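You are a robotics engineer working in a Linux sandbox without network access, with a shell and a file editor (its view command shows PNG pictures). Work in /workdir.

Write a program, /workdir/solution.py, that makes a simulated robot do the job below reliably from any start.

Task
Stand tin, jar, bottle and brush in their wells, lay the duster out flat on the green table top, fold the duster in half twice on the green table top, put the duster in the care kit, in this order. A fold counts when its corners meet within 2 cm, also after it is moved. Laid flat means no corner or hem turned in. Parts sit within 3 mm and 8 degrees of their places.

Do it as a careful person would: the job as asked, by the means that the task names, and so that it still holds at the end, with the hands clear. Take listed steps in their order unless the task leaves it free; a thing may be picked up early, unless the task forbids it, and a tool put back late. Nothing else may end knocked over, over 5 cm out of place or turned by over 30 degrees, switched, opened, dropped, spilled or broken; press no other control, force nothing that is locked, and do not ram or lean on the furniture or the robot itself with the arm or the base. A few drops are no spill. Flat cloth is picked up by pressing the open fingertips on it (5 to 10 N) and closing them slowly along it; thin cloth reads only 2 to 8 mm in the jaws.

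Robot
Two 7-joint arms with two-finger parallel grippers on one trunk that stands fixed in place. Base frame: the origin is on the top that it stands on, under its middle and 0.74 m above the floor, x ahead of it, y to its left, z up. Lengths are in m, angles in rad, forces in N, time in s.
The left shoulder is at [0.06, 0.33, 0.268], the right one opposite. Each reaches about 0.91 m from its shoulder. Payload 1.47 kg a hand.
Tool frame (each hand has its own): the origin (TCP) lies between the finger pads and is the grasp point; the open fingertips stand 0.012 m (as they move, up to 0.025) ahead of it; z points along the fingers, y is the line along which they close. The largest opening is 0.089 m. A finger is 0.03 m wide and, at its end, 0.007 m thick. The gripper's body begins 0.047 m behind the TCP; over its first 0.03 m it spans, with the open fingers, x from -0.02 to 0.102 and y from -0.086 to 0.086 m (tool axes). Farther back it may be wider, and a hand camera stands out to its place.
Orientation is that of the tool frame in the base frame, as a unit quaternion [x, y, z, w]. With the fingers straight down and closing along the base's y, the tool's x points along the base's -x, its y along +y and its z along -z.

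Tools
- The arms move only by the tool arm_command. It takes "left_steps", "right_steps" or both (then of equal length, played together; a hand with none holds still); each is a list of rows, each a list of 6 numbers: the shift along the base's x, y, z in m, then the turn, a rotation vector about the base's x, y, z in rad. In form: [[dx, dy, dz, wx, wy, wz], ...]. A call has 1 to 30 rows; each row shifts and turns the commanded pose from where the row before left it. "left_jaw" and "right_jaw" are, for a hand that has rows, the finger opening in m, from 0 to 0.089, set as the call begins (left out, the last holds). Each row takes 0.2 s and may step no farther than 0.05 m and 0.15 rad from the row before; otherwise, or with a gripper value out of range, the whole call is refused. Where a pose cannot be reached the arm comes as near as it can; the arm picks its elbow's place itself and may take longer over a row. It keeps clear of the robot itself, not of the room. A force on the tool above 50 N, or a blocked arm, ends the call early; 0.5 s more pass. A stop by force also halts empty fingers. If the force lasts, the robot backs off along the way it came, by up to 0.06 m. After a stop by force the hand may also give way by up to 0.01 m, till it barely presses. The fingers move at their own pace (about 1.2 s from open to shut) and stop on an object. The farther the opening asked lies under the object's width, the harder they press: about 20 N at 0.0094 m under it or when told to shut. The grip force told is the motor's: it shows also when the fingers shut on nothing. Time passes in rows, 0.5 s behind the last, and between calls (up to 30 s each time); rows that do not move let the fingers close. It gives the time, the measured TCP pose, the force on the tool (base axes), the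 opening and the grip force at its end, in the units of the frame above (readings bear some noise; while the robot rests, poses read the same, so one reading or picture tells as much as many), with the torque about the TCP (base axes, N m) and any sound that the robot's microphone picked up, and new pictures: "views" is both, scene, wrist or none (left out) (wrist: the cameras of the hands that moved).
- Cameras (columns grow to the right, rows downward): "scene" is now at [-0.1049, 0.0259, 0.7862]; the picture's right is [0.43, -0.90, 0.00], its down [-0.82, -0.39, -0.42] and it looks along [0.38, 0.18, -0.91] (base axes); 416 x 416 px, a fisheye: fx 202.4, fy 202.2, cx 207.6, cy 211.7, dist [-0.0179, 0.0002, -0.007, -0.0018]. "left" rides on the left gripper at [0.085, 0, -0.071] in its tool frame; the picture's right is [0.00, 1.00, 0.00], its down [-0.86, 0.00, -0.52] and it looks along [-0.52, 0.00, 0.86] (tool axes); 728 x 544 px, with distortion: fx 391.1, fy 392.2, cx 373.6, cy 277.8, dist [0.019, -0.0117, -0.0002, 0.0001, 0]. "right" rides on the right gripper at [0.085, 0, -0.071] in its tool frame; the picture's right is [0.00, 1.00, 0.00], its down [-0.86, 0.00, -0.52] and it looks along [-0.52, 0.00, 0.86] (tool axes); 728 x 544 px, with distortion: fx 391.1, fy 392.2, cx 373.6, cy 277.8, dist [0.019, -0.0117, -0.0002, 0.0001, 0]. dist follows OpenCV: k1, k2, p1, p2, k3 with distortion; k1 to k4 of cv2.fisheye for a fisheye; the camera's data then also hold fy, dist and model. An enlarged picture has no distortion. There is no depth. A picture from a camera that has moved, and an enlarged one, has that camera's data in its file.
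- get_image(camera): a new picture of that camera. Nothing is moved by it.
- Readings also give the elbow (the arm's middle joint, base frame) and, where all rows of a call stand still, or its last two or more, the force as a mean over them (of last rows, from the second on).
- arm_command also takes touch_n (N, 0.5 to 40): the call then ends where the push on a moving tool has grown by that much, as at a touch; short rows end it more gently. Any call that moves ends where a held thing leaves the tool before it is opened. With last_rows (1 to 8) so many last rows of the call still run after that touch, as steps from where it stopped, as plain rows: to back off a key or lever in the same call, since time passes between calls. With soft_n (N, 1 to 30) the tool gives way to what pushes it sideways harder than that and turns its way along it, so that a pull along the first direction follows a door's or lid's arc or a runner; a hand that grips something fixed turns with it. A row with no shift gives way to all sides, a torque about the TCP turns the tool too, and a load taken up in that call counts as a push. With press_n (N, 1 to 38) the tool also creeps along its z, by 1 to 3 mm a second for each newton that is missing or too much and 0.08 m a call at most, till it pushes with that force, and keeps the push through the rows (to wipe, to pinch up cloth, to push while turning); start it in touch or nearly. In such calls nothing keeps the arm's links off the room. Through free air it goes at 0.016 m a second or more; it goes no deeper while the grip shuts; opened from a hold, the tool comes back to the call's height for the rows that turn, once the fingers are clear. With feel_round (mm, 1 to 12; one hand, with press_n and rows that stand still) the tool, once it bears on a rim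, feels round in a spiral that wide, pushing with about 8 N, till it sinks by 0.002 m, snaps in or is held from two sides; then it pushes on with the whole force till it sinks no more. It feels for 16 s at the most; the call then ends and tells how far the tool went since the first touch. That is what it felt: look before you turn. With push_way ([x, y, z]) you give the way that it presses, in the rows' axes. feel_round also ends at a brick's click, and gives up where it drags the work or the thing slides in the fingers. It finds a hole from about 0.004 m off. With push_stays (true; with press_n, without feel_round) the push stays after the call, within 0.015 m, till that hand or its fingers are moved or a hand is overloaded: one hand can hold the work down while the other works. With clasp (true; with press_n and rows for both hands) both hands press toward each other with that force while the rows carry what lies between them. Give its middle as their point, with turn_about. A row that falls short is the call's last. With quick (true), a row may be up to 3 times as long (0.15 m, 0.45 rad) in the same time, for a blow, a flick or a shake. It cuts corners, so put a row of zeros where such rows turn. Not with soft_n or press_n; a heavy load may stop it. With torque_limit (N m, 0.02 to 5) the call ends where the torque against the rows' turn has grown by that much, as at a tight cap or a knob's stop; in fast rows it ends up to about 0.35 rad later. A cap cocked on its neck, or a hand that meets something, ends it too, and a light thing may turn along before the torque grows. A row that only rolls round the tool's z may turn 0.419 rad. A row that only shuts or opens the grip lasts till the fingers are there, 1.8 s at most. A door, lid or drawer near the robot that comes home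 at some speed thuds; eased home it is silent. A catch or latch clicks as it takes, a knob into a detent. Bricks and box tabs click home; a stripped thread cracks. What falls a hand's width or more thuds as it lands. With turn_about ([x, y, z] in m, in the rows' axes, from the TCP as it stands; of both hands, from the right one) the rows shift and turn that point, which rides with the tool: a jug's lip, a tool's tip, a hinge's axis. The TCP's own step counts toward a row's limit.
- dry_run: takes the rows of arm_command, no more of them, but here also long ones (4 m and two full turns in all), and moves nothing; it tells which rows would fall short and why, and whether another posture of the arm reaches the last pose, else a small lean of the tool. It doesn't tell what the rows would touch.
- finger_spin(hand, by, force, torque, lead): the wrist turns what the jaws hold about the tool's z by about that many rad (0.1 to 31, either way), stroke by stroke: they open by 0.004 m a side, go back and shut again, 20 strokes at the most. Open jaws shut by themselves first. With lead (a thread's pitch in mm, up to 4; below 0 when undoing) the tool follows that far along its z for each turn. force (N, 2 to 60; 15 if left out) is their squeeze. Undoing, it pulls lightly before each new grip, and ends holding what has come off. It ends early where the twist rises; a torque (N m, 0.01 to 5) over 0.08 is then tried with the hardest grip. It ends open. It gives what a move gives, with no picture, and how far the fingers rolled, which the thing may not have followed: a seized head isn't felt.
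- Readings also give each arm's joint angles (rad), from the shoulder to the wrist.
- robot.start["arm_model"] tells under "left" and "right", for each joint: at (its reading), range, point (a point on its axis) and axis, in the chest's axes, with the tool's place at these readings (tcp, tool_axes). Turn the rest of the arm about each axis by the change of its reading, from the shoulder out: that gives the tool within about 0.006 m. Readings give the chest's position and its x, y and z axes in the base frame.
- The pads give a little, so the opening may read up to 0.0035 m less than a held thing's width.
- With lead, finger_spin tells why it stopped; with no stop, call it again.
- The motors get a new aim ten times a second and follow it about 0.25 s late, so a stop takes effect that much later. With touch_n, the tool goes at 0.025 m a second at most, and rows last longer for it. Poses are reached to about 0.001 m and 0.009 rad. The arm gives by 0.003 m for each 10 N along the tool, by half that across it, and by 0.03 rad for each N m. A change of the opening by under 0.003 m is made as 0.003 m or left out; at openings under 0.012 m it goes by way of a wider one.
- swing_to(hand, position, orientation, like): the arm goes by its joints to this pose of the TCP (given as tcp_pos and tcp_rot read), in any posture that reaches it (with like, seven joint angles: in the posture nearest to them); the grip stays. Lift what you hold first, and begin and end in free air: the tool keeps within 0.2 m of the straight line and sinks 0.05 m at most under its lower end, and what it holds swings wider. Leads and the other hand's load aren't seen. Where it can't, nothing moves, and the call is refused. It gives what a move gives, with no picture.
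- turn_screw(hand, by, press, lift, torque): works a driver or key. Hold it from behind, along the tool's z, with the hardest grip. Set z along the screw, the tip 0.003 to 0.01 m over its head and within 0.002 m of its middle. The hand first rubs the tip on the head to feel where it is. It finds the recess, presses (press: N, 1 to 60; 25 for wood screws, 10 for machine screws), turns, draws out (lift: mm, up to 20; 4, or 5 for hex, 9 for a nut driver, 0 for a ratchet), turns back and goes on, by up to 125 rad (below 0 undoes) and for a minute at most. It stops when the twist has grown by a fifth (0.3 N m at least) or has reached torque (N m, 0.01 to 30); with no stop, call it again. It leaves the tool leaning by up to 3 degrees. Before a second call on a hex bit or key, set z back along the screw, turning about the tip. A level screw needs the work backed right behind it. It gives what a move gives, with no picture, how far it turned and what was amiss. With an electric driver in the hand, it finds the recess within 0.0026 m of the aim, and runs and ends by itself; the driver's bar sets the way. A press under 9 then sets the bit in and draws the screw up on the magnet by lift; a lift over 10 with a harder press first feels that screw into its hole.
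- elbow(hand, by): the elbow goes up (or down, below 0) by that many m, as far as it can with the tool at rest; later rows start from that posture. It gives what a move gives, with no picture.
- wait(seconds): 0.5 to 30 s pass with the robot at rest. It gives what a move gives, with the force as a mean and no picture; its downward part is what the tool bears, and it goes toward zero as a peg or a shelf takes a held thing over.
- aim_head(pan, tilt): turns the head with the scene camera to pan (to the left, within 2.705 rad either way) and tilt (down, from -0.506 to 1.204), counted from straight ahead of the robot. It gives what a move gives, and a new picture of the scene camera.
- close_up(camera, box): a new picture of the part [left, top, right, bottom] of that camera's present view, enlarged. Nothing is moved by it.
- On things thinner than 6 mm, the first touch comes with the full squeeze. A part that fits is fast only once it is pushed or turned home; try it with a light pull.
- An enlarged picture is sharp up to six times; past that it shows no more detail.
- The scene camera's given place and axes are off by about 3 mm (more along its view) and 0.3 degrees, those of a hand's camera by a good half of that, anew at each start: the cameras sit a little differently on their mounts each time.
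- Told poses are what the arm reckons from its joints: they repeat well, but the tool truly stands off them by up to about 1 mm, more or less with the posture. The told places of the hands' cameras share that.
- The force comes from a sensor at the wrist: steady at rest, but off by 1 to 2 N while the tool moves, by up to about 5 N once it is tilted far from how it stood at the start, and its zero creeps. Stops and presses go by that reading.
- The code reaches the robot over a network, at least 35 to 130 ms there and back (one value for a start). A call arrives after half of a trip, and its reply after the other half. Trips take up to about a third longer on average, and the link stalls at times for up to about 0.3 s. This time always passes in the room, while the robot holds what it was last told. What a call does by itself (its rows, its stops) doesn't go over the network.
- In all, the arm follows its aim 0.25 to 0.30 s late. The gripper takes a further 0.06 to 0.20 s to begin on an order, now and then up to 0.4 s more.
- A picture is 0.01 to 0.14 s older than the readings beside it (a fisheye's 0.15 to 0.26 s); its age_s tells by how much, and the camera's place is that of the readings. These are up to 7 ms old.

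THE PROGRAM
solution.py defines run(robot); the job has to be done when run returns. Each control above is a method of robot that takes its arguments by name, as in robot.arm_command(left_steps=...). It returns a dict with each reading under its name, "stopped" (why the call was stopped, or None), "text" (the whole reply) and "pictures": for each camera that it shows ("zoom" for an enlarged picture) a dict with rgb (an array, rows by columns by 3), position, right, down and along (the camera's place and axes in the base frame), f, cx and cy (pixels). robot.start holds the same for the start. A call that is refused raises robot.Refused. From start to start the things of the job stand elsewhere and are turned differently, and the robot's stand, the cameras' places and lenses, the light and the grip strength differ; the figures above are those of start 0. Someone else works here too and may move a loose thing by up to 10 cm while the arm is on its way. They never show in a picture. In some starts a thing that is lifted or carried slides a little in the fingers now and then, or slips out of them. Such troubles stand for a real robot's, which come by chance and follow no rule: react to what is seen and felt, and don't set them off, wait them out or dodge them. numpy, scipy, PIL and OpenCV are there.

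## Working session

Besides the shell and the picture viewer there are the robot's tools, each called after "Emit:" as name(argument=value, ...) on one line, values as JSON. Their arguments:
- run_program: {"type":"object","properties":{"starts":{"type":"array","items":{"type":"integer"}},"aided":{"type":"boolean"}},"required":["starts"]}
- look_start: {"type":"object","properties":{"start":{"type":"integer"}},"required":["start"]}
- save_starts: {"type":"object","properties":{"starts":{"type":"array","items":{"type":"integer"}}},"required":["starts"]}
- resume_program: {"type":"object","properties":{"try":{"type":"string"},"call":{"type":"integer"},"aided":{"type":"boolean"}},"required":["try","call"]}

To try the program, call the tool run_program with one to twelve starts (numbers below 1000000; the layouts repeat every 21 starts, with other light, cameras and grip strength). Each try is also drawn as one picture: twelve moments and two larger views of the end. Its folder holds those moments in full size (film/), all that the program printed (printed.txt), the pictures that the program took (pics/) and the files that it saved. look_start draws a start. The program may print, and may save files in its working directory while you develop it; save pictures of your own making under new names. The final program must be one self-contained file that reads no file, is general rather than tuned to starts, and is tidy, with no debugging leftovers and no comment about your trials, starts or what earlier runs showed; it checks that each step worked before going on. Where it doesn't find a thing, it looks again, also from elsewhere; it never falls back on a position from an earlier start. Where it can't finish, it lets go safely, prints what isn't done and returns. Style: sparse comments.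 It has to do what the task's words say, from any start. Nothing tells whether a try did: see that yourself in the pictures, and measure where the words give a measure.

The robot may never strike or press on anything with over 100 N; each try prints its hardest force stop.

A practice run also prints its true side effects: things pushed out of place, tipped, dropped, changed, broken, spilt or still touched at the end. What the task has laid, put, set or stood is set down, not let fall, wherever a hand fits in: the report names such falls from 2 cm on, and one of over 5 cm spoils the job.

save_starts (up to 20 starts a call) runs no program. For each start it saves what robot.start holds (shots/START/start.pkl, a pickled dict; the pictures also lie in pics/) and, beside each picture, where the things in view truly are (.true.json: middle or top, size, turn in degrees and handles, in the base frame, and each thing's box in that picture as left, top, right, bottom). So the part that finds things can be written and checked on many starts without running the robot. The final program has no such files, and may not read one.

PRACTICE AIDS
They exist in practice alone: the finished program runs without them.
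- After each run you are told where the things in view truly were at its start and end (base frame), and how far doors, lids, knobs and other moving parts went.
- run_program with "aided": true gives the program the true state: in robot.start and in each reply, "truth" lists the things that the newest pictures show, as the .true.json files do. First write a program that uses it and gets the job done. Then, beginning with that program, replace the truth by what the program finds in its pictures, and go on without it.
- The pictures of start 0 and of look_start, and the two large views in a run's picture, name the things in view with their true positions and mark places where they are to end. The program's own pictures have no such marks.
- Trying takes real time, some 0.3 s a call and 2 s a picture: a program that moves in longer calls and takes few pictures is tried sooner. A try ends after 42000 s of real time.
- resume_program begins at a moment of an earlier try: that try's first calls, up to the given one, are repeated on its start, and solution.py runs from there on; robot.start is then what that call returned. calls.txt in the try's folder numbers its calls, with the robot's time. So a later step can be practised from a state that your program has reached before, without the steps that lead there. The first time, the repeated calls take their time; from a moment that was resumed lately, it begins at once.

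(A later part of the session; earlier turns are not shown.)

```bash
cd /workdir && cat src/30_rig.py src/40_view.py
```

```text
KIT_HALF, KIT_TOP = np.array([0.1525, 0.102]), 0.03
TRAY, TRAY_HALF, TRAY_FLOOR = np.array([0.0505, 0.0]), np.array([0.095, 0.095]), 0.005
INSERT, INSERT_HALF, INSERT_TOP = np.array([-0.0985, 0.0]), np.array([0.047, 0.095]), 0.024
WELL_FLOOR, WELL_PLAY = 0.012, 0.00075
ELBOW_ROOM = {"left": 0.262, "right": 0.21}


class Rig:
    """The robot, with what is known of the room and moves that keep clear of it."""

    def __init__(self, robot):
        self.robot, self.state = robot, dict(robot.start)
        chest = np.array(self.state["chest position"])
        self.arms = {h: Arm(self.state["arm_model"][h], chest) for h in HANDS}
        self.aims = {hand: self.pose(hand) for hand in HANDS}
        self.table, self.edges = None, []
        self.kit, self.berth, self.leeway = None, 0.0, 0.0
        self.things = {}

    def call(self, name, **arguments):
        try:
            reply = getattr(self.robot, name)(**arguments)
        except self.robot.Refused as refusal:
            raise Refusal(refusal) from refusal
        self.state.update(reply)
        if "clock" in reply:
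            for hand in HANDS:
                self.follow(hand, reply.get("stopped") or "press_n" in arguments)
        if "passed its limit" in reply["text"]:
            hand = "left" if "(left hand)" in reply["text"] else "right"
            self.things[f"bump {len(self.things)}"] = hand_spheres(*self.pose(hand), self.opening(hand))
            raise Retry(f"the {hand} hand met something")
        if "was blocked" in reply["text"] or "leant on" in reply["text"] and "press_n" in arguments:
            raise Retry("an arm was blocked")
        return reply

    def follow(self, hand, lost):
        """Rows add to the commanded pose, and the readings scatter round it: keep a mean."""
        (p, R), (now, S) = self.aims[hand], self.pose(hand)
        turn = rotvec_of(S @ R.T)
        share = 1.0 if lost or norm(now - p) > 0.0025 or norm(turn) > 0.02 else 0.25
        self.aims[hand] = p + share * (now - p), turned(share * turn) @ R

    def pose(self, hand):
        return np.array(self.state[hand + "_tcp_pos"]), Rotation.from_quat(self.state[hand + "_tcp_rot"]).as_matrix()

    def joints(self, hand):
        return np.array(self.state[hand + "_joint angles"])

    def opening(self, hand):
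        return self.state[hand + "_opening"]

    def force(self, hand):
        return np.array(self.state[hand + "_contact_force"])

    @property
    def edge(self):
        """Where the table top ends, ahead."""
        return np.median(self.edges[-3:]) if self.edges else self.table[1] + 0.004

    def ground(self, s):
        """Height of what lies under each sphere."""
        if self.kit is None:
            return np.zeros(len(s))
        where, r = local(s, self.kit), s[:, 3:]
        height = np.where((np.abs(where) < KIT_HALF + r + self.berth).all(1), KIT_TOP, 0.0)
        height[(np.abs(where - TRAY) < TRAY_HALF - r).all(1)] = TRAY_FLOOR
        height[(np.abs(where - INSERT) < INSERT_HALF - r).all(1)] = INSERT_TOP
        return np.where(s[:, 0] - s[:, 3] > self.edge, -0.1, height)

    def room(self, hand, q, opening, partner=None, ignore=None):
        """Spare clearance of a posture, below zero where it is too near to anything."""
        arm = self.arms[hand]
        upper, lower, tool = arm.spheres(q, opening)
        if partner is None:
            partner = self.body(other(hand))
        moving = np.vstack([upper[5:], lower, tool])
        things = np.vstack([NOBODY] + [s for name, s in self.things.items() if name != ignore])
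        wide = min(self.table[3] - 0.005 - (moving[:, 1] + moving[:, 3]).max(),
                   gap(moving, TRUNK) - 0.015, gap(upper[5:], TRUNK) - 0.032, gap(moving, partner) - 0.01,
                   gap(lower, partner[:ARM_BEADS]) - 0.018, gap(upper[11:], partner) - 0.044, gap(moving, partner[11:15]) - 0.044,
                   gap(tool, partner[:ARM_BEADS]) - 0.03, gap(moving[:-len(tool)], partner[ARM_BEADS:]) - 0.03,
                   gap(np.vstack([lower[3:], tool]), upper[:9]) - 0.01)
        return min(wide + self.leeway, (arm.slack(q) - 0.04) / 10, (moving[:, 0] - moving[:, 3]).min() + ELBOW_ROOM[hand],
                   (tool[:, :2] - tool[:, 3:] - [-0.06, min(self.table[2], -0.4) - 0.11]).min(),
                   self.table[1] + 0.19 - (tool[:, 0] + tool[:, 3]).max(), gap(tool, things) - 0.004, gap(lower, things) - 0.02,
                   (tool[:, 2] - tool[:, 3] * 0.9 - self.ground(tool)).min() + 0.002,
                   (lower[:, 2] - lower[:, 3] - self.ground(lower)).min() - 0.006)

    def body(self, hand, q=None, opening=None):
        return np.vstack(self.arms[hand].spheres(self.joints(hand) if q is None else q,
                                                 self.opening(hand) if opening is None else opening))

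    def trace(self, hand, q, poses, opening, partner=None, ignore=None):
        """The postures along a path, or None if one is out of reach or too near to something."""
        partner = self.body(other(hand)) if partner is None else partner
        floor, postures = min(0.0, self.room(hand, q, opening, partner, ignore) - 0.001), []
        for p, R in poses:
            q = self.arms[hand].advance(q, p, R)
            if q is None or self.room(hand, q, opening, partner, ignore) < floor:
                return None
            postures.append(q)
        return postures

    def trace_both(self, paths, start=None, opening=None, strict=False, give=0.0):
        """The postures at the end of paths played together, or None."""
        def room():
            return min(self.room(hand, q[hand], jaws[hand], self.body(other(hand), q[other(hand)], jaws[other(hand)])) for hand in paths)

        jaws = {hand: opening if opening and hand in paths else self.opening(hand) for hand in HANDS}
        q = {hand: self.joints(hand) for hand in HANDS} | (start or {})
        floor = 0.0 if strict else min(-give, room() - 0.001)
        for poses in zip(*paths.values()):
            for hand, pose in zip(paths, poses):
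                q[hand] = self.arms[hand].advance(q[hand], *pose)
                if q[hand] is None:
                    return None
            if room() < floor:
                return None
        return q

    def postures(self, hand, p, R, opening, partner=None, ignore=None):
        for swivel in (0.8, 1.0, 0.55, 0.3, 0.0, -0.3) if hand == "left" else (0.0, -0.35, 0.35, -0.7, 0.7):
            q = self.arms[hand].posture(p, R, swivel)
            if q is None:
                return
            if self.room(hand, q, opening, partner, ignore) >= 0:
                yield q

    def set_elbow(self, hand, q):
        now, wanted = (self.arms[hand].fk(v)[2][3, 2] for v in (self.joints(hand), q))
        self.call("elbow", hand=hand, by=float(wanted - now))

    def rows_ahead(self, path):
        """Tuck the left elbow in if need be; gives how many poses of its path it can follow before it needs that again."""
        arm, q = self.arms["left"], self.joints("left")
        tucked = arm.tucked(q)
        if tucked is not None and self.room("left", tucked, self.opening("left")) > -0.01:
            self.set_elbow("left", tucked)
            q = self.joints("left")
        limit, slack = max(self.table[3], self.leftmost(q) + 0.002), min(-0.01, arm.slack(q) - 0.02)
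        for count, pose in enumerate(path, 1):
            q = arm.converge(q, *pose)
            if q is None or self.leftmost(q) > limit or arm.slack(q) < slack:
                if count == 1:
                    raise Retry("the left arm could meet the wall")
                return count - 1
            if arm.tucked(q) is not None:
                return count
        return len(path)

    def leftmost(self, q):
        spheres = self.body("left", q)[5:ARM_BEADS]
        return (spheres[:, 1] + spheres[:, 3]).max()

    def glide(self, paths, jaws=None, **options):
        """Follow poses with one hand or both; the paths are of equal length."""
        stops = [dict(zip(paths, poses)) for poses in zip(*paths.values())]
        paths = together({hand: self.aims[hand] for hand in paths}, *stops, step=0.049, turn=0.148)
        while True:
            count = self.rows_ahead(paths["left"][:30]) if "left" in paths else 30
            arguments = {hand + "_jaw": float(w) for hand, w in (jaws or {}).items()}
            for hand, path in paths.items():
                chain = [self.aims[hand]] + path[:count]
                rows = np.array([np.r_[b[0] - a[0], rotvec_of(b[1] @ a[1].T)] for a, b in zip(chain, chain[1:])])
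                rows[0] /= max(1.0, norm(rows[0, :3]) / 0.0495, norm(rows[0, 3:]) / 0.149)
                arguments[hand + "_steps"], self.aims[hand] = rows.tolist(), chain[-1]
            reply = self.call("arm_command", **arguments, **options)
            paths, jaws = {hand: path[count:] for hand, path in paths.items()}, None
            if reply["stopped"] or not all(paths.values()):
                return reply

    def move(self, hand, p, R=None, step=0.04, jaw=None, **options):
        start = self.aims[hand]
        path = line(start, (np.asarray(p, float), start[1] if R is None else R), step=step)
        return self.glide({hand: path}, None if jaw is None else {hand: jaw}, **options)

    def shift(self, hand, by, **options):
        return self.move(hand, self.aims[hand][0] + by, **options)

    def set_jaws(self, jaws, rows=1, **options):
        arguments = {hand + "_steps": [STILL] * rows for hand in jaws}
        return self.call("arm_command", **arguments, **{hand + "_jaw": float(w) for hand, w in jaws.items()}, **options)

    def arrived(self, hand, p, R, within=0.006):
        now = self.pose(hand)
        return norm(now[0] - p) < within and norm(rotvec_of(now[1] @ R.T)) < 0.06

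    def eased(self, leeway, function, *arguments):
        """Call a function with this much less clearance asked for."""
        self.leeway += leeway
        try:
            return function(*arguments)
        finally:
            self.leeway -= leeway

    def travel(self, hand, p, R, jaw=None, suits=lambda q: True):
        """Take an empty hand to a pose, in a posture that suits what is to follow. False if there is no way."""
        def go(*goal):
            return self.go_straight(hand, *goal) or self.go_by_joints(hand, *goal)

        def squeeze(*goal):
            return self.eased(0.01, go, *goal)

        arm, goal = self.arms[hand], (np.asarray(p, float), R, jaw, suits)
        if go(*goal):
            return True
        if not any(suits(q) for q in self.postures(hand, *goal[:2], jaw or self.opening(hand))):
            return False
        hubs = [(at(arm.shoulder[:2] + 0.36 * heading(way), 0.25), down(way)) for way in (arm.bearing(p), -0.2 * arm.side)]
        return (self.get_clear(hand) and go(*goal) or any(go(*hub) and go(*goal) for hub in hubs)
                or squeeze(*goal) or any(squeeze(*hub) and squeeze(*goal) for hub in hubs))

    def get_clear(self, hand):
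        """Ease a cramped arm away from what it is near, by small moves. False if none was needed or found."""
        def room(q):
            return -1.0 if q is None else self.room(hand, q, self.opening(hand)) + 0.002 * min(arm.slack(q), 0.4)

        arm, moved = self.arms[hand], False
        for _ in range(6):
            (p, R), q = self.aims[hand], self.joints(hand)
            steps = [(p + 0.02 * unit(way), R) for way in itertools.product((-1, 0, 1), (-1, 0, 1), (0, 1)) if any(way)]
            step = max(steps + [(p, turned(yaw * UP) @ R) for yaw in (-0.25, 0.25)],
                       key=lambda pose: room(arm.converge(q, *pose)) + 0.05 * pose[0][2])
            raised = arm.converge(q, p, R, arm.swivel(q) - np.clip(arm.swivel(q), -0.2, 0.2), 20) if abs(arm.swivel(q)) > 0.35 else q
            gains = [room(v) - room(q) for v in (arm.converge(q, *step), raised)]
            if room(q) > 0.02 or max(gains) < 0.001:
                break
            moved = True
            if gains[0] > gains[1]:
                self.move(hand, *step)
            else:
                self.set_elbow(hand, raised)
        return moved

    def go_straight(self, hand, p, R, jaw=None, suits=lambda q: True):
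        start, opening = self.pose(hand), max(self.opening(hand), jaw or 0.0)
        near = norm(start[0][:2] - p[:2]) < 0.03 and norm(rotvec_of(R @ start[1].T)) < 0.4
        for level, long_way in itertools.product((0.0,) * near + (0.14, 0.22), (False, True)):
            top = max(level, min(start[0][2], p[2]))
            stops = [(at(start[0], top), start[1])] * bool(start[0][2] < top - 0.005)
            stops += [(at(p, top), R)] * bool(p[2] < top - 0.005)
            path = line(start, *stops, (p, R), long_way=long_way)
            postures = self.trace(hand, self.joints(hand), path, opening)
            if postures and self.room(hand, postures[-1], jaw or opening) >= 0 and suits(postures[-1]):
                self.glide({hand: path}, None if jaw is None else {hand: jaw})
                return self.arrived(hand, p, R) and self.eased(0.004, suits, self.joints(hand))
        return False

    def go_by_joints(self, hand, p, R, jaw=None, suits=lambda q: True):
        opening = jaw or self.opening(hand)
        for level in (0.17, 0.24, 0.32):
            top = (at(p, max(p[2], level)), R)
            descent = line(top, (p, R))
            for q in self.postures(hand, *top, opening):
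                postures = self.trace(hand, q, descent, opening)
                if postures and suits(postures[-1]) and self.swing(hand, q, *top, level):
                    if self.trace(hand, self.joints(hand), descent, opening):
                        self.move(hand, p, R, jaw=jaw)
                        return self.arrived(hand, p, R) and self.eased(0.004, suits, self.joints(hand))
        return False

    def swing(self, hand, goal, p, R, level):
        start, opening, partner = self.pose(hand), self.opening(hand), self.body(other(hand))
        rise = line(start, (at(start[0], max(start[0][2], level)), start[1]))
        postures = self.trace(hand, self.joints(hand), rise, opening)
        if not postures:
            return False
        q, arm = postures[-1], self.arms[hand]
        floor = min(0.0, self.room(hand, q, opening) - 0.002)
        for t in np.linspace(0, 1, 14):
            between = q + t * (goal - q)
            if self.room(hand, between, opening, partner) < floor or arm.fk(between)[0][2] < 0.13:
                return False
        if start[0][2] < level - 0.005:
            self.glide({hand: rise})
        try:
            self.call("swing_to", hand=hand, position=p.tolist(), like=goal.tolist(),
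                      orientation=Rotation.from_matrix(R).as_quat().tolist())
        except Refusal:
            return False
        return self.arrived(hand, p, R)


# ---------------------------------------------------------------- pictures

TABLE_GREEN = np.float32([112, 140, 117])
# Bands of log(red / green), log(blue / green) and brightness, once the table has been given its true colour.
COLOURS = {
    "table": ((-0.40, -0.11), (-0.36, -0.03), (45, 230)),
    "cream": ((0.00, 0.18), (-0.42, -0.11), (50, 330)),
    "well": ((0.00, 0.40), (-0.70, -0.10), (15, 200)),
    "leather": ((0.18, 1.00), (-0.50, 0.00), (10, 150)),
    "label": ((-0.07, 0.09), (-0.17, 0.02), (150, 330)),
    "white": ((-0.11, 0.09), (-0.20, 0.08), (90, 330)),
    "black": ((-0.15, 0.15), (-0.20, 0.20), (-20, 145)),
    "yellow": ((-0.04, 0.24), (-1.60, -0.36), (105, 330)),
    "amber": ((0.35, 1.50), (-2.00, -0.40), (15, 125)),
    "band": ((-1.60, -0.30), (-0.70, -0.10), (15, 150)),
    "wood": ((0.095, 0.30), (-0.50, -0.18), (100, 330)),
    "tan": ((-0.04, 0.30), (-0.50, -0.07), (70, 330)),
    "orange": ((0.24, 1.20), (-2.50, -0.52), (30, 330)),
    "metal": ((-0.09, 0.12), (-0.10, 0.20), (55, 330)),
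    "paper": ((-0.07, 0.18), (-0.34, -0.04), (110, 330)),
    "warm": ((0.08, 1.20), (-2.50, 0.00), (30, 330)),
}


def within(value, band, soft):
    return np.clip(np.minimum(value - band[0], band[1] - value) / soft + 0.5, 0, 1)


class View:
    def __init__(self, picture, mount=np.zeros(6)):
        axes = Rotation.from_matrix(np.array([picture[k] for k in ("right", "down", "along")]).T).as_matrix()
        self.eye, self.axes = picture["position"] + axes @ mount[:3], axes @ turned(mount[3:])
        self.focal = np.array([picture["f"], picture.get("fy", picture["f"])])
        self.centre = np.array([picture["cx"], picture["cy"]])
        self.dist, self.fisheye = picture.get("dist", np.zeros(5)), picture.get("model") == "fisheye"
        rgb = picture["rgb"].astype(np.float32) + 1
        green = (rgb[..., 1] > 1.1 * rgb[..., 0]) & (rgb[..., 1] > 1.04 * rgb[..., 2]) & (rgb[..., 1] > 70) \
            & (rgb[..., 1] < 1.5 * rgb[..., 0])
        self.gain = TABLE_GREEN / np.median(rgb[green], 0) if green.mean() > 0.01 else np.ones(3, np.float32)
        self.rgb = rgb * self.gain
        self.grey, self.red = self.rgb.mean(2), 3 * (self.rgb[..., 0] - self.rgb[..., 1])
        r, g, b = cv2.split(cv2.GaussianBlur(self.rgb, (0, 0), 0.7))
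        self.tones = np.log(r / g), np.log(b / g), (r + g + b) / 3
        self.maps, self.clear = {"any": np.ones_like(self.grey)}, np.ones_like(self.grey)

    def behind(self, spheres):
        """The same view, with what these spheres hide left out."""
        view, turns = copy.copy(self), np.linspace(0, 2 * np.pi, 12, endpoint=False)[:, None]
        view.clear = self.clear.copy()
        for sphere in spheres:
            way = sphere[:3] - self.eye
            if norm(way) > 1.2 * sphere[3] and way @ self.axes[:, 2] > 0.3 * norm(way):
                a = unit(np.cross(way, self.axes[:, 0] + 0.01))
                rim = sphere[:3] + 1.1 * sphere[3] * (np.cos(turns) * a + np.sin(turns) * np.cross(unit(way), a))
                cv2.fillConvexPoly(view.clear, self.project(rim).clip(-3000, 3000).round().astype(np.int32), 0.0)
        return view

    def colour(self, name):
        if name not in self.maps:
            if name.startswith("not "):
                self.maps[name] = 1 - self.colour(name[4:])
            else:
                bands = zip(self.tones, COLOURS[name], (0.05, 0.07, 30))
                self.maps[name] = np.prod([within(*band) for band in bands], 0)
        return self.maps[name]

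    def project(self, points):
        c, k = (np.asarray(points, float) - self.eye) @ self.axes, self.dist
        if self.fisheye:
            r = np.hypot(c[..., :1], c[..., 1:2]) + 1e-12
            t = np.minimum(np.arctan2(r, c[..., 2:]), 1.6)
            n = c[..., :2] / r * t * np.polyval([k[3], k[2], k[1], k[0], 1], t * t)
        else:
            n = c[..., :2] / np.maximum(c[..., 2:], 1e-4)
            r2 = np.minimum((n * n).sum(-1, keepdims=True), 2.5)
            tangential = np.array([k[3], k[2]])
            n = n * (np.polyval([k[4], k[1], k[0], 1], r2) + 2 * (n @ tangential)[..., None]) + r2 * tangential
        return n * self.focal + self.centre

    def pixels(self, image, uv, outside=0.0):
        shape = uv.shape[:-1]
        flat = np.clip(uv.reshape(-1, 2), -9, 9999).astype(np.float32)
        padded = np.resize(flat, (len(flat) // 512 + 1, 512, 2))
        values = cv2.remap(image, padded, None, cv2.INTER_LINEAR, borderValue=outside)
        return values.reshape((-1,) + image.shape[2:])[:len(flat)].reshape(shape + image.shape[2:])

    def sample(self, name, points):
        """How far the points have this colour, and how far they are in sight."""
        uv = self.project(points)
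        seen = self.pixels(self.clear, uv)
        return self.pixels(self.colour(name), uv) * seen, seen


class Edge:
    """A line on a thing, with the way to its brighter (or redder) side and the colours on either side."""

    def __init__(self, points, toward, bright, dark, shown=True, red=False):
        keep = np.broadcast_to(shown, len(points))
        self.points, self.along = points[keep], unit(np.gradient(points, axis=0))[keep]
        self.toward = np.broadcast_to(toward, points.shape)[keep]
        self.bright, self.dark, self.red = bright, dark, red

    def seek(self, view, p, R, reach):
        """Model points in sight, their normals in the picture, where the edge lies and whether it was found."""
        world = self.points @ R.T + p
        uv = view.project(world)
        along = unit(view.project(world + 1e-4 * self.along @ R.T) - uv)
        normal = perp(along)
        normal *= np.sign(((view.project(world + 1e-4 * self.toward @ R.T) - uv) * normal).sum(1))[:, None]
        offsets = np.arange(-reach - 4, reach + 4.1, 0.5)
        across = uv[:, None] + offsets[:, None] * normal[:, None]
        clear = view.pixels(view.clear, across)[:, np.abs(offsets) <= 4].min(1) > 0.99
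        profile = sum(view.pixels(view.red if self.red else view.grey, across + k * along[:, None]) for k in (-1.5, 0, 1.5)) / 3
        stroke = self.dark == "stroke"
        slope = ndimage.gaussian_filter1d(profile, 2.0, axis=1, order=1 + stroke, mode="nearest") * (1 + 3 * stroke)
        probe = int(np.clip(0.004 * view.focal[0] / norm(world[0] - view.eye), 4, 6))
        score = np.sqrt(np.maximum(slope, 0)) * np.roll(view.pixels(view.colour(self.bright), across), -probe, 1)
        score *= np.roll(view.pixels(view.colour(self.bright if stroke else self.dark), across), probe, 1)
        score *= (slope >= np.roll(slope, 1, 1)) & (slope >= np.roll(slope, -1, 1)) & (np.abs(offsets) <= reach)
        best = (score * (1 - 0.4 * np.abs(offsets) / reach)).argmax(1).clip(1, len(offsets) - 2)
        rows = np.arange(len(uv))
        a, b, c = (slope[rows, best + k] for k in (-1, 0, 1))
        offset = offsets[best] + 0.25 * np.clip((a - c) / (a - 2 * b + c - 1e-9), -1, 1)
        found = (score[rows, best] > 0.6) & (b > 0.8)
        return [v[clear] for v in (self.points, normal, uv + offset[:, None] * normal, found)]


def fit_edges(view, model, p, R, spread, reaches=(14, 6, 3), axes=np.eye(3)):
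    """Refine a pose by a model's edges. Gives the pose, the share of edge points in sight that agree, their count."""
    def pose(x):
        return p + axes @ x[:3], turned(axes @ x[3:]) @ R

    def misses(x):
        q, S = pose(x)
        return ((view.project(points[found] @ S.T + q) - targets[found]) * normals[found]).sum(1)

    x, spread = np.zeros(6), np.asarray(spread, float)
    for reach in reaches:
        q, S = pose(x)
        parts = [edge.seek(view, q, S, reach) for edge in model((view.eye - q) @ S) if len(edge.points)]
        points, normals, targets, found = (np.concatenate(part) for part in zip(*parts))
        if found.sum() < 8:
            return p, R, 0.0, 0
        for _ in range(6):
            miss = misses(x)
            J = np.array([(misses(x + 1e-6 * e) - miss) / 1e-6 for e in np.eye(6)]).T
            weight = 1 / (miss ** 2 + (reach / 5) ** 2)
            x = x - np.linalg.solve(J.T * weight @ J + np.diag(spread ** -2), J.T * weight @ miss + x / spread ** 2)
    agree = int((np.abs(misses(x)) < 1.5).sum())
    return *pose(x), agree / len(found), agree


def plan_grid(centre, half, cell):
    steps = [np.arange(-round(h / cell), round(h / cell) + 1) * cell for h in np.broadcast_to(half, 2)]
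    return np.stack(np.meshgrid(*steps, indexing="ij"), -1) + centre


def match(view, patches, size, yaws, grid, base=0.0, count=3):
    """The best places (score, x, y, yaw) for a pattern of patches, each given as (height, colour, outline test)."""
    cell = grid[1, 0, 0] - grid[0, 0, 0]
    offsets, score = plan_grid(0.0, size, cell), np.ones((len(yaws),) + grid.shape[:2], np.float32)
    for z, colour, covers in patches:
        hits, seen = view.sample(colour, at(grid, base + z))
        for k, yaw in enumerate(yaws):
            kernel = covers(local(offsets, np.array([0, 0, yaw]))).astype(np.float32)
            hit, shown = (cv2.filter2D(m, -1, kernel / kernel.sum(), borderType=cv2.BORDER_CONSTANT) for m in (hits, seen))
            score[k] *= np.maximum(hit, 0) / np.maximum(shown, 0.6)
    best, places = score.max(0), []
    for _ in range(count):
        i = np.unravel_index(best.argmax(), best.shape)
        places.append((float(best[i]), np.r_[grid[i], yaws[score[:, i[0], i[1]].argmax()]]))
        best[np.linalg.norm(grid - grid[i], axis=-1) < 0.025] = 0
    return places
```

```bash
cd /workdir && cat src/85_fold.py
```

```text
# ---------------------------------------------------------------- folding and packing

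OVERHANG, BITE, SCOOP_JAW = 0.019, 0.024, 0.088
# The way of the lower fingertip out from under the cloth, as (distance outward, height).
LEAVE = ((0, 0), (0, 0), (0.008, 0.003), (0.016, 0.007), (0.024, 0.013), (0.031, 0.022), (0.033, 0.04), (0.033, 0.08))
# Leans of a folding hand at the start, on top and at the end; the flatter the hand, the less the cloth is strained.
LEANS = {"left": ((0.8, 1.1, 0.8), (0.8, 0.95, 0.7), (0.8, 0.8, 0.6), (0.7, 0.75, 0.55), (0.62, 0.65, 0.48), (0.55, 0.55, 0.4)),
         "right": ((0.8, 1.1, 0.8), (0.8, 1.1, 0.6), (0.8, 1.0, 0.42), (0.7, 0.9, 0.7), (0.7, 0.9, 0.42), (0.56, 0.7, 0.4))}
# How a packing hand ends: its lean, and how much of the way it has rolled from hanging cloth to lying cloth.
ENDINGS = ((0.58, 0.88), (0.5, 0.88), (0.58, 0.7), (0.5, 0.7), (0.42, 0.88), (0.42, 0.7), (0.68, 0.7), (0.5, 0.55), (0.34, 0.65))


class Spoilt(Retry):
    """The duster has to be laid flat again."""


class Piece:
    """The duster, flat or folded, as a rectangle with a side that is to face away from the robot."""

    def __init__(self, rig, outline, yaw):
        self.rig, self.area, self.lengths = rig, outline.area, None
        self.note(outline, yaw)

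    def note(self, outline, yaw):
        """Its left and right side are measured from their near ends, as the far ones may droop over the table's edge."""
        frame = outline.frame()
        far_right, far_left, near_left, near_right = np.roll(frame, -(frame @ heading(yaw - np.pi / 4)).argmax(), 0)
        nears, sides = np.array([near_left, near_right]), np.array([far_left - near_left, far_right - near_right])
        if self.lengths is None:
            self.lengths = np.linalg.norm(sides, axis=1, keepdims=True)
        self.outline, self.ways = outline, unit(sides)
        self.middles, self.yaw = nears + self.ways * self.lengths / 2, angle_of(self.ways.sum(0))

    def look(self, yaw):
        outline = overlook(self.rig, 0.25 + self.lengths.max() / 2)
        if not 0.84 < outline.area / self.area < 1.1:
            raise Spoilt("the duster got rumpled")
        self.note(outline, yaw)

    def bring_to_edge(self, length, y, back):
        """Slide it till its far side juts out a little over the table's edge."""
        for play in (0.004, 0.004, 0.004, 0.005, 0.007, 0.009):
            ends = self.middles + self.ways * length / 2
            yaw, jut = wrap(angle_of(ends[0] - ends[1]) - np.pi / 2), ends[:, 0] - self.rig.edge
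            if abs(yaw) < 0.08 and np.abs(jut - OVERHANG).max() < play and abs(ends[:, 1].mean() - y) < 2 * play:
                return
            lag = 0.015 * yaw + np.clip(2 * yaw, -0.027, 0.027)
            start, goal = np.r_[ends.mean(0), yaw], np.array([self.rig.edge + OVERHANG, y, -lag])
            if not slide(self.rig, *(np.r_[placed([-back, 0], place), place[2]] for place in (start, goal))):
                raise Spoilt("no hand can slide the duster")
            self.rig.cloth, self.yaw = placed([-length / 2, 0], goal)[None], 0.0
            self.look(0.0)
        raise Spoilt("the duster does not stay at the table's edge")


def scooping(hand, point, tilt, yaw, opening=0.0, roll=0.0, pitch=0.0):
    """Fingers that lean in from the hand's own side, with the tip of the lower one at a point."""
    sign = SIGN[hand]
    R = turned(yaw * UP) @ turned([0, pitch, 0]) @ turned([-sign * tilt, 0, 0]) @ down(np.pi * (sign > 0) - sign * roll)
    return point - tip_length(opening) * R[:, 2] + opening / 2 * np.sign(R[2, 1]) * R[:, 1], R


def arc(angle, roundness):
    """A point of the way over a fold: a gable (roundness 1) suits limp cloth, a circle (2) a stiff sheet."""
    return heading(angle) / np.linalg.norm(heading(angle), roundness)


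def leaving(p, R):
    """Poses that draw parting fingers out from under the cloth."""
    p, out = p + 0.01 * np.sign(R[2, 1]) * R[:, 1], unit(at(-R[:, 2], 0.0))
    return [(p + distance * out + z * UP, R) for distance, z in LEAVE]


def slip_out(rig, hands):
    rig.glide({hand: leaving(*rig.aims[hand]) for hand in hands}, {hand: 0.022 for hand in hands})


class Scoop:
    """A hold that leaves no crease: one finger goes under a corner that juts out over the table's far edge.
    The cloth curves up into the fingers, so on a narrow piece the hands have to close in on each other."""

    def __init__(self, rig, hand, middle, way, tilt, narrow):
        self.rig, self.hand, self.way, self.tilt = rig, hand, way, tilt
        self.out, self.yaw, self.give = SIGN[hand] * perp(way), -0.13 * SIGN[hand], 0.0065 if narrow else 0.001
        self.pivot = middle - BITE * self.out
        self.reach = (rig.edge + 0.02 - self.pivot[0]) / way[0]
        self.point = self.pivot + self.reach * way - self.give * self.out
        spot = self.point + self.give * self.out * (0.2 if hand == "left" else 1)
        low = max(0.012 - SCOOP_JAW * np.sin(tilt), -0.04 if hand == "left" else -0.046)
        # Outward, ahead, up and the opening: the finger follows a drooping corner out as it lifts it.
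        way = ((0.042 + 0.02 * narrow, 0, 0.04, SCOOP_JAW), (0.042, 0, low, SCOOP_JAW), (0, 0, low, SCOOP_JAW),
               (0.006, 0.005, -0.02, SCOOP_JAW), (0.001, 0.001, -0.004, SCOOP_JAW), (0, 0, -0.001, 0.045), (0, 0, 0.002, 0.006))
        self.jaws = [jaw for *_, jaw in way]
        self.poses = [scooping(hand, at(spot + [x, SIGN[hand] * y], z), tilt, self.yaw, jaw) for y, x, z, jaw in way]

    def errand(self, poses):
        lifted = scooping(self.hand, at(self.point - 0.002 * self.way, 0.012), self.tilt, self.yaw)
        return Errand(self.rig, self.hand, [self.poses[0], lifted] + poses + leaving(*poses[-1])[-3:], SCOOP_JAW, True, self.poses[1:3])

    def folding(self, tilts, pitch, top, slack, roundness):
        """The errand that turns the corner over, onto the other end of its side, by a way that neither pulls nor pushes the rest."""
        poses = []
        for t in np.linspace(0, 1, 13)[1:]:
            along, rise = arc(np.pi * t, roundness)
            inward = self.give * (1 - 0.4 * t) + slack * np.sin(np.pi * t)
            point = at(self.pivot + self.reach * along * self.way - inward * self.out,
                       (0.006 + (top - 0.006) * t) * (1 - rise) + (self.reach + 0.002) * rise)
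            tilt = np.interp(t, [0, 0.4, 0.55, 0.8], np.array(tilts)[[0, 1, 1, 2]])
            yaw = self.yaw + 2 * t * (angle_of(self.way) - self.yaw)
            poses.append(scooping(self.hand, point, tilt, yaw, roll=np.pi * t, pitch=pitch * t))
        return self.errand(poses)

    def packing(self, here, there, way, top, tilt, share):
        """The errand that lets the packet hang from its far side and draws it into the tray, away from the robot or toward it."""
        def pose(place, x, z, roll, tilt):
            inward = 0.012 * (self.tilt - tilt) * SIGN[self.hand]
            return scooping(self.hand, at(placed([x, y - inward], place), z), tilt, self.yaw + place[2] - here[2], roll=roll)

        x, y = local(self.point, here)
        length, foot, poses = x + SIDE / 4, -SIDE / 4, []
        for angle in np.array([1, 2, 3]) * np.pi / 6:
            along, rise = arc(angle, 1.5)
            poses.append(pose(here, foot + length * along, 0.006 + length * rise, angle, self.tilt))
        poses += [pose(here + t * (there - here), foot + t * (way * (foot - 0.01) - foot), 0.25, np.pi / 2, tilt if t else self.tilt)
                  for t in np.arange(4) / 3]
        for t in np.linspace(0, 1, 6):
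            along, rise = arc((1 - t) * np.pi / 2, 1.5)
            poses.append(pose(there, way * (foot - 0.01 + (length + 0.01) * along), top * (1 - rise) + (length - BITE - 0.005) * rise,
                              (1 - way * share * t ** 1.5) * np.pi / 2, tilt))
        return self.errand(poses)

    def take(self):
        rig, hand = self.rig, self.hand
        stops = [{hand: pose} for pose in self.poses]
        if play(rig, *stops[1:3], step=0.02, touch_n=10)["stopped"]:
            rig.edges.append(rig.edge + 0.004)
            rig.move(hand, *self.poses[0])
            return False
        play(rig, *stops[3:-2], step=0.012)
        for stop, jaw in zip(stops[-2:], self.jaws[-2:]):
            play(rig, stop, step=0.008, jaws={hand: jaw})
        rig.set_jaws({hand: 0.0})
        return holding(rig, hand)


def take_across(rig, piece, plans):
    """Take the corners, play the errands and let go. False if the hands cannot get there."""
    errands = [errand for _, errand in plans]
    if not get_ready(rig, errands):
        return False
    check_unmoved(rig, "left", piece.outline)
    if all(scoop.take() for scoop, _ in plans[::-1]):
        play(rig, stops_of(errands)[2], step=0.004)
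        squeeze(rig, weak_gaps(rig, HANDS))
    if not all(holding(rig, hand) for hand in HANDS):
        slip_out(rig, [hand for hand in HANDS if rig.opening(hand) < 0.02] or HANDS[1:])
        raise Retry("the duster's corner is not between the fingers")
    convey(rig, *stops_of(errands)[3:-3], step=0.02)
    slip_out(rig, HANDS)
    return True


def fold_plans(rig, first, middles, ways):
    """Pairs of holds and errands that fold the far end onto the near one, the flattest hands first."""
    bulge, *course = (0.001, 0.013, 0.011, 1.3) if first else (0.003, 0.015, 0.002, 1.5)
    for skipped in (0, 3, 5):
        plans = []
        for hand, middle, way in zip(HANDS, middles + bulge * ways, ways):
            scoops = ((Scoop(rig, hand, middle, way, tilts[0], not first), tilts, pitch)
                      for tilts in LEANS[hand][skipped:] for pitch in (0.35, 0.5, 0.2))
            options = ((scoop, scoop.folding(tilts, pitch, *course)) for scoop, tilts, pitch in scoops)
            plans += itertools.islice((plan for plan in options if plan[1].postures), 1)
        if len(plans) < 2:
            return
        yield plans


def pack_plans(rig, middles, ways):
    """Pairs of holds and errands that take the packet into the tray, the gentlest first."""
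    here, there = np.r_[middles.mean(0), angle_of(ways.sum(0))], np.r_[placed(TRAY, rig.kit), wrap(4 * rig.kit[2]) / 4]
    scoops = [Scoop(rig, hand, middle, way, 0.8, True) for hand, middle, way in zip(HANDS, middles, ways)]
    for top, way in itertools.product((0.024, 0.03), (1, -1)):
        options = []
        for scoop in scoops:
            plans = ((scoop, scoop.packing(here, there, way, top, *ending)) for ending in ENDINGS)
            options.append(list(itertools.islice((plan for plan in plans if plan[1].postures), 3)))
        yield from itertools.product(*options)


def work_from_edge(rig, piece, size, lanes, back, planner):
    """Slide the piece to the table's edge, in the first lane where the arms have room, and play the first plan that they can."""
    def roomy(y):
        middles = np.array([[rig.edge + OVERHANG - size[0] / 2, y + sign * size[1] / 2] for sign in (1, -1)])
        return any(planner(middles, np.eye(2)[[0, 0]]))

    piece.bring_to_edge(size[0], next((y for y in lanes if roomy(y - 0.006) and roomy(y + 0.006)), lanes[0]), back)
    for leeway in (0.0, 0.005):
        if rig.eased(leeway, lambda: any(take_across(rig, piece, plans) for plans in planner(piece.middles, piece.ways))):
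            return
    raise Retry("the hands have no room to move the duster")


def fold(rig, piece, side, first):
    lanes = lane(rig, rig.table[3] - 0.39) + np.array([0, 0.008, -0.008, 0.016, 0.03]) if first else lane(rig) - np.array([0.02, 0, 0.04])
    work_from_edge(rig, piece, (side, side if first else side / 2), lanes, 0.06 if first else 0.1, functools.partial(fold_plans, rig, first))
    rig.cloth = (piece.middles - piece.ways * side / 4).mean(0)[None]


def pack(rig, piece, side):
    """Carry the folded duster by the side where its layers end, so that they stay together."""
    lanes = lane(rig) + np.array([-0.02, 0, 0.02, 0.04])
    work_from_edge(rig, piece, (side / 2, side / 2), lanes, side / 4, functools.partial(pack_plans, rig))
    rig.cloth = placed(TRAY, rig.kit)[None]


def persist(rig, piece, step, *arguments):
    """Try a step again for as long as the duster keeps its shape."""
    for _ in range(3):
        try:
            return step(rig, piece, *arguments)
        except Spoilt:
            raise
        except Retry as trouble:
            print(trouble)
            release(rig)
            piece.look(piece.yaw)
    raise Spoilt("the step keeps failing")


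def is_folded(outline, size, play, fill):
    """Whether the outline fills a rectangle of this size; layers that miss each other make it larger."""
    return (outline.size() - size < play).all() and outline.area > fill * np.prod(size)


def put_away(rig):
    """Lay the duster flat, fold it twice and pack it; after a poor fold, begin again."""
    rig.berth = 0.008
    for attempt in range(12):
        try:
            if "left" not in rig.mounts and rig.park("right"):
                rig.calibrate("left", np.array([min(rig.kit[0], 0.4), max(rig.kit[1] + 0.06, -0.1)]))
            outline = flatten(rig, anew=attempt > 0)
            side, play = np.median(outline.widths()), 0.014 + 0.0005 * attempt
            # A quarter turn to the left before each next step brings the open corners to the far right.
            for first, yaw, size in ((True, 0.0, [side / 2, side]), (False, -np.pi / 2, [side / 2, side / 2])):
                persist(rig, Piece(rig, outline, yaw), fold, side, first)
                outline = measure(rig, 0.25 + size[1] / 2)
                if not is_folded(outline, size, [play, play + 0.005 * first], 0.88):
                    raise Spoilt("the duster's corners do not meet")
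            persist(rig, Piece(rig, outline, -np.pi / 2), pack, side)
            outline = measure(rig, 0.32)
            if is_folded(outline, size, play + 0.006, 0.8) and box(TRAY_HALF + 0.002, TRAY)(local(outline.rim, rig.kit)).all():
                return
            print("the duster does not lie folded in the tray")
        except Retry as trouble:
            print(trouble)
            release(rig)
    raise GiveUp("the duster does not lie folded in the kit")
```

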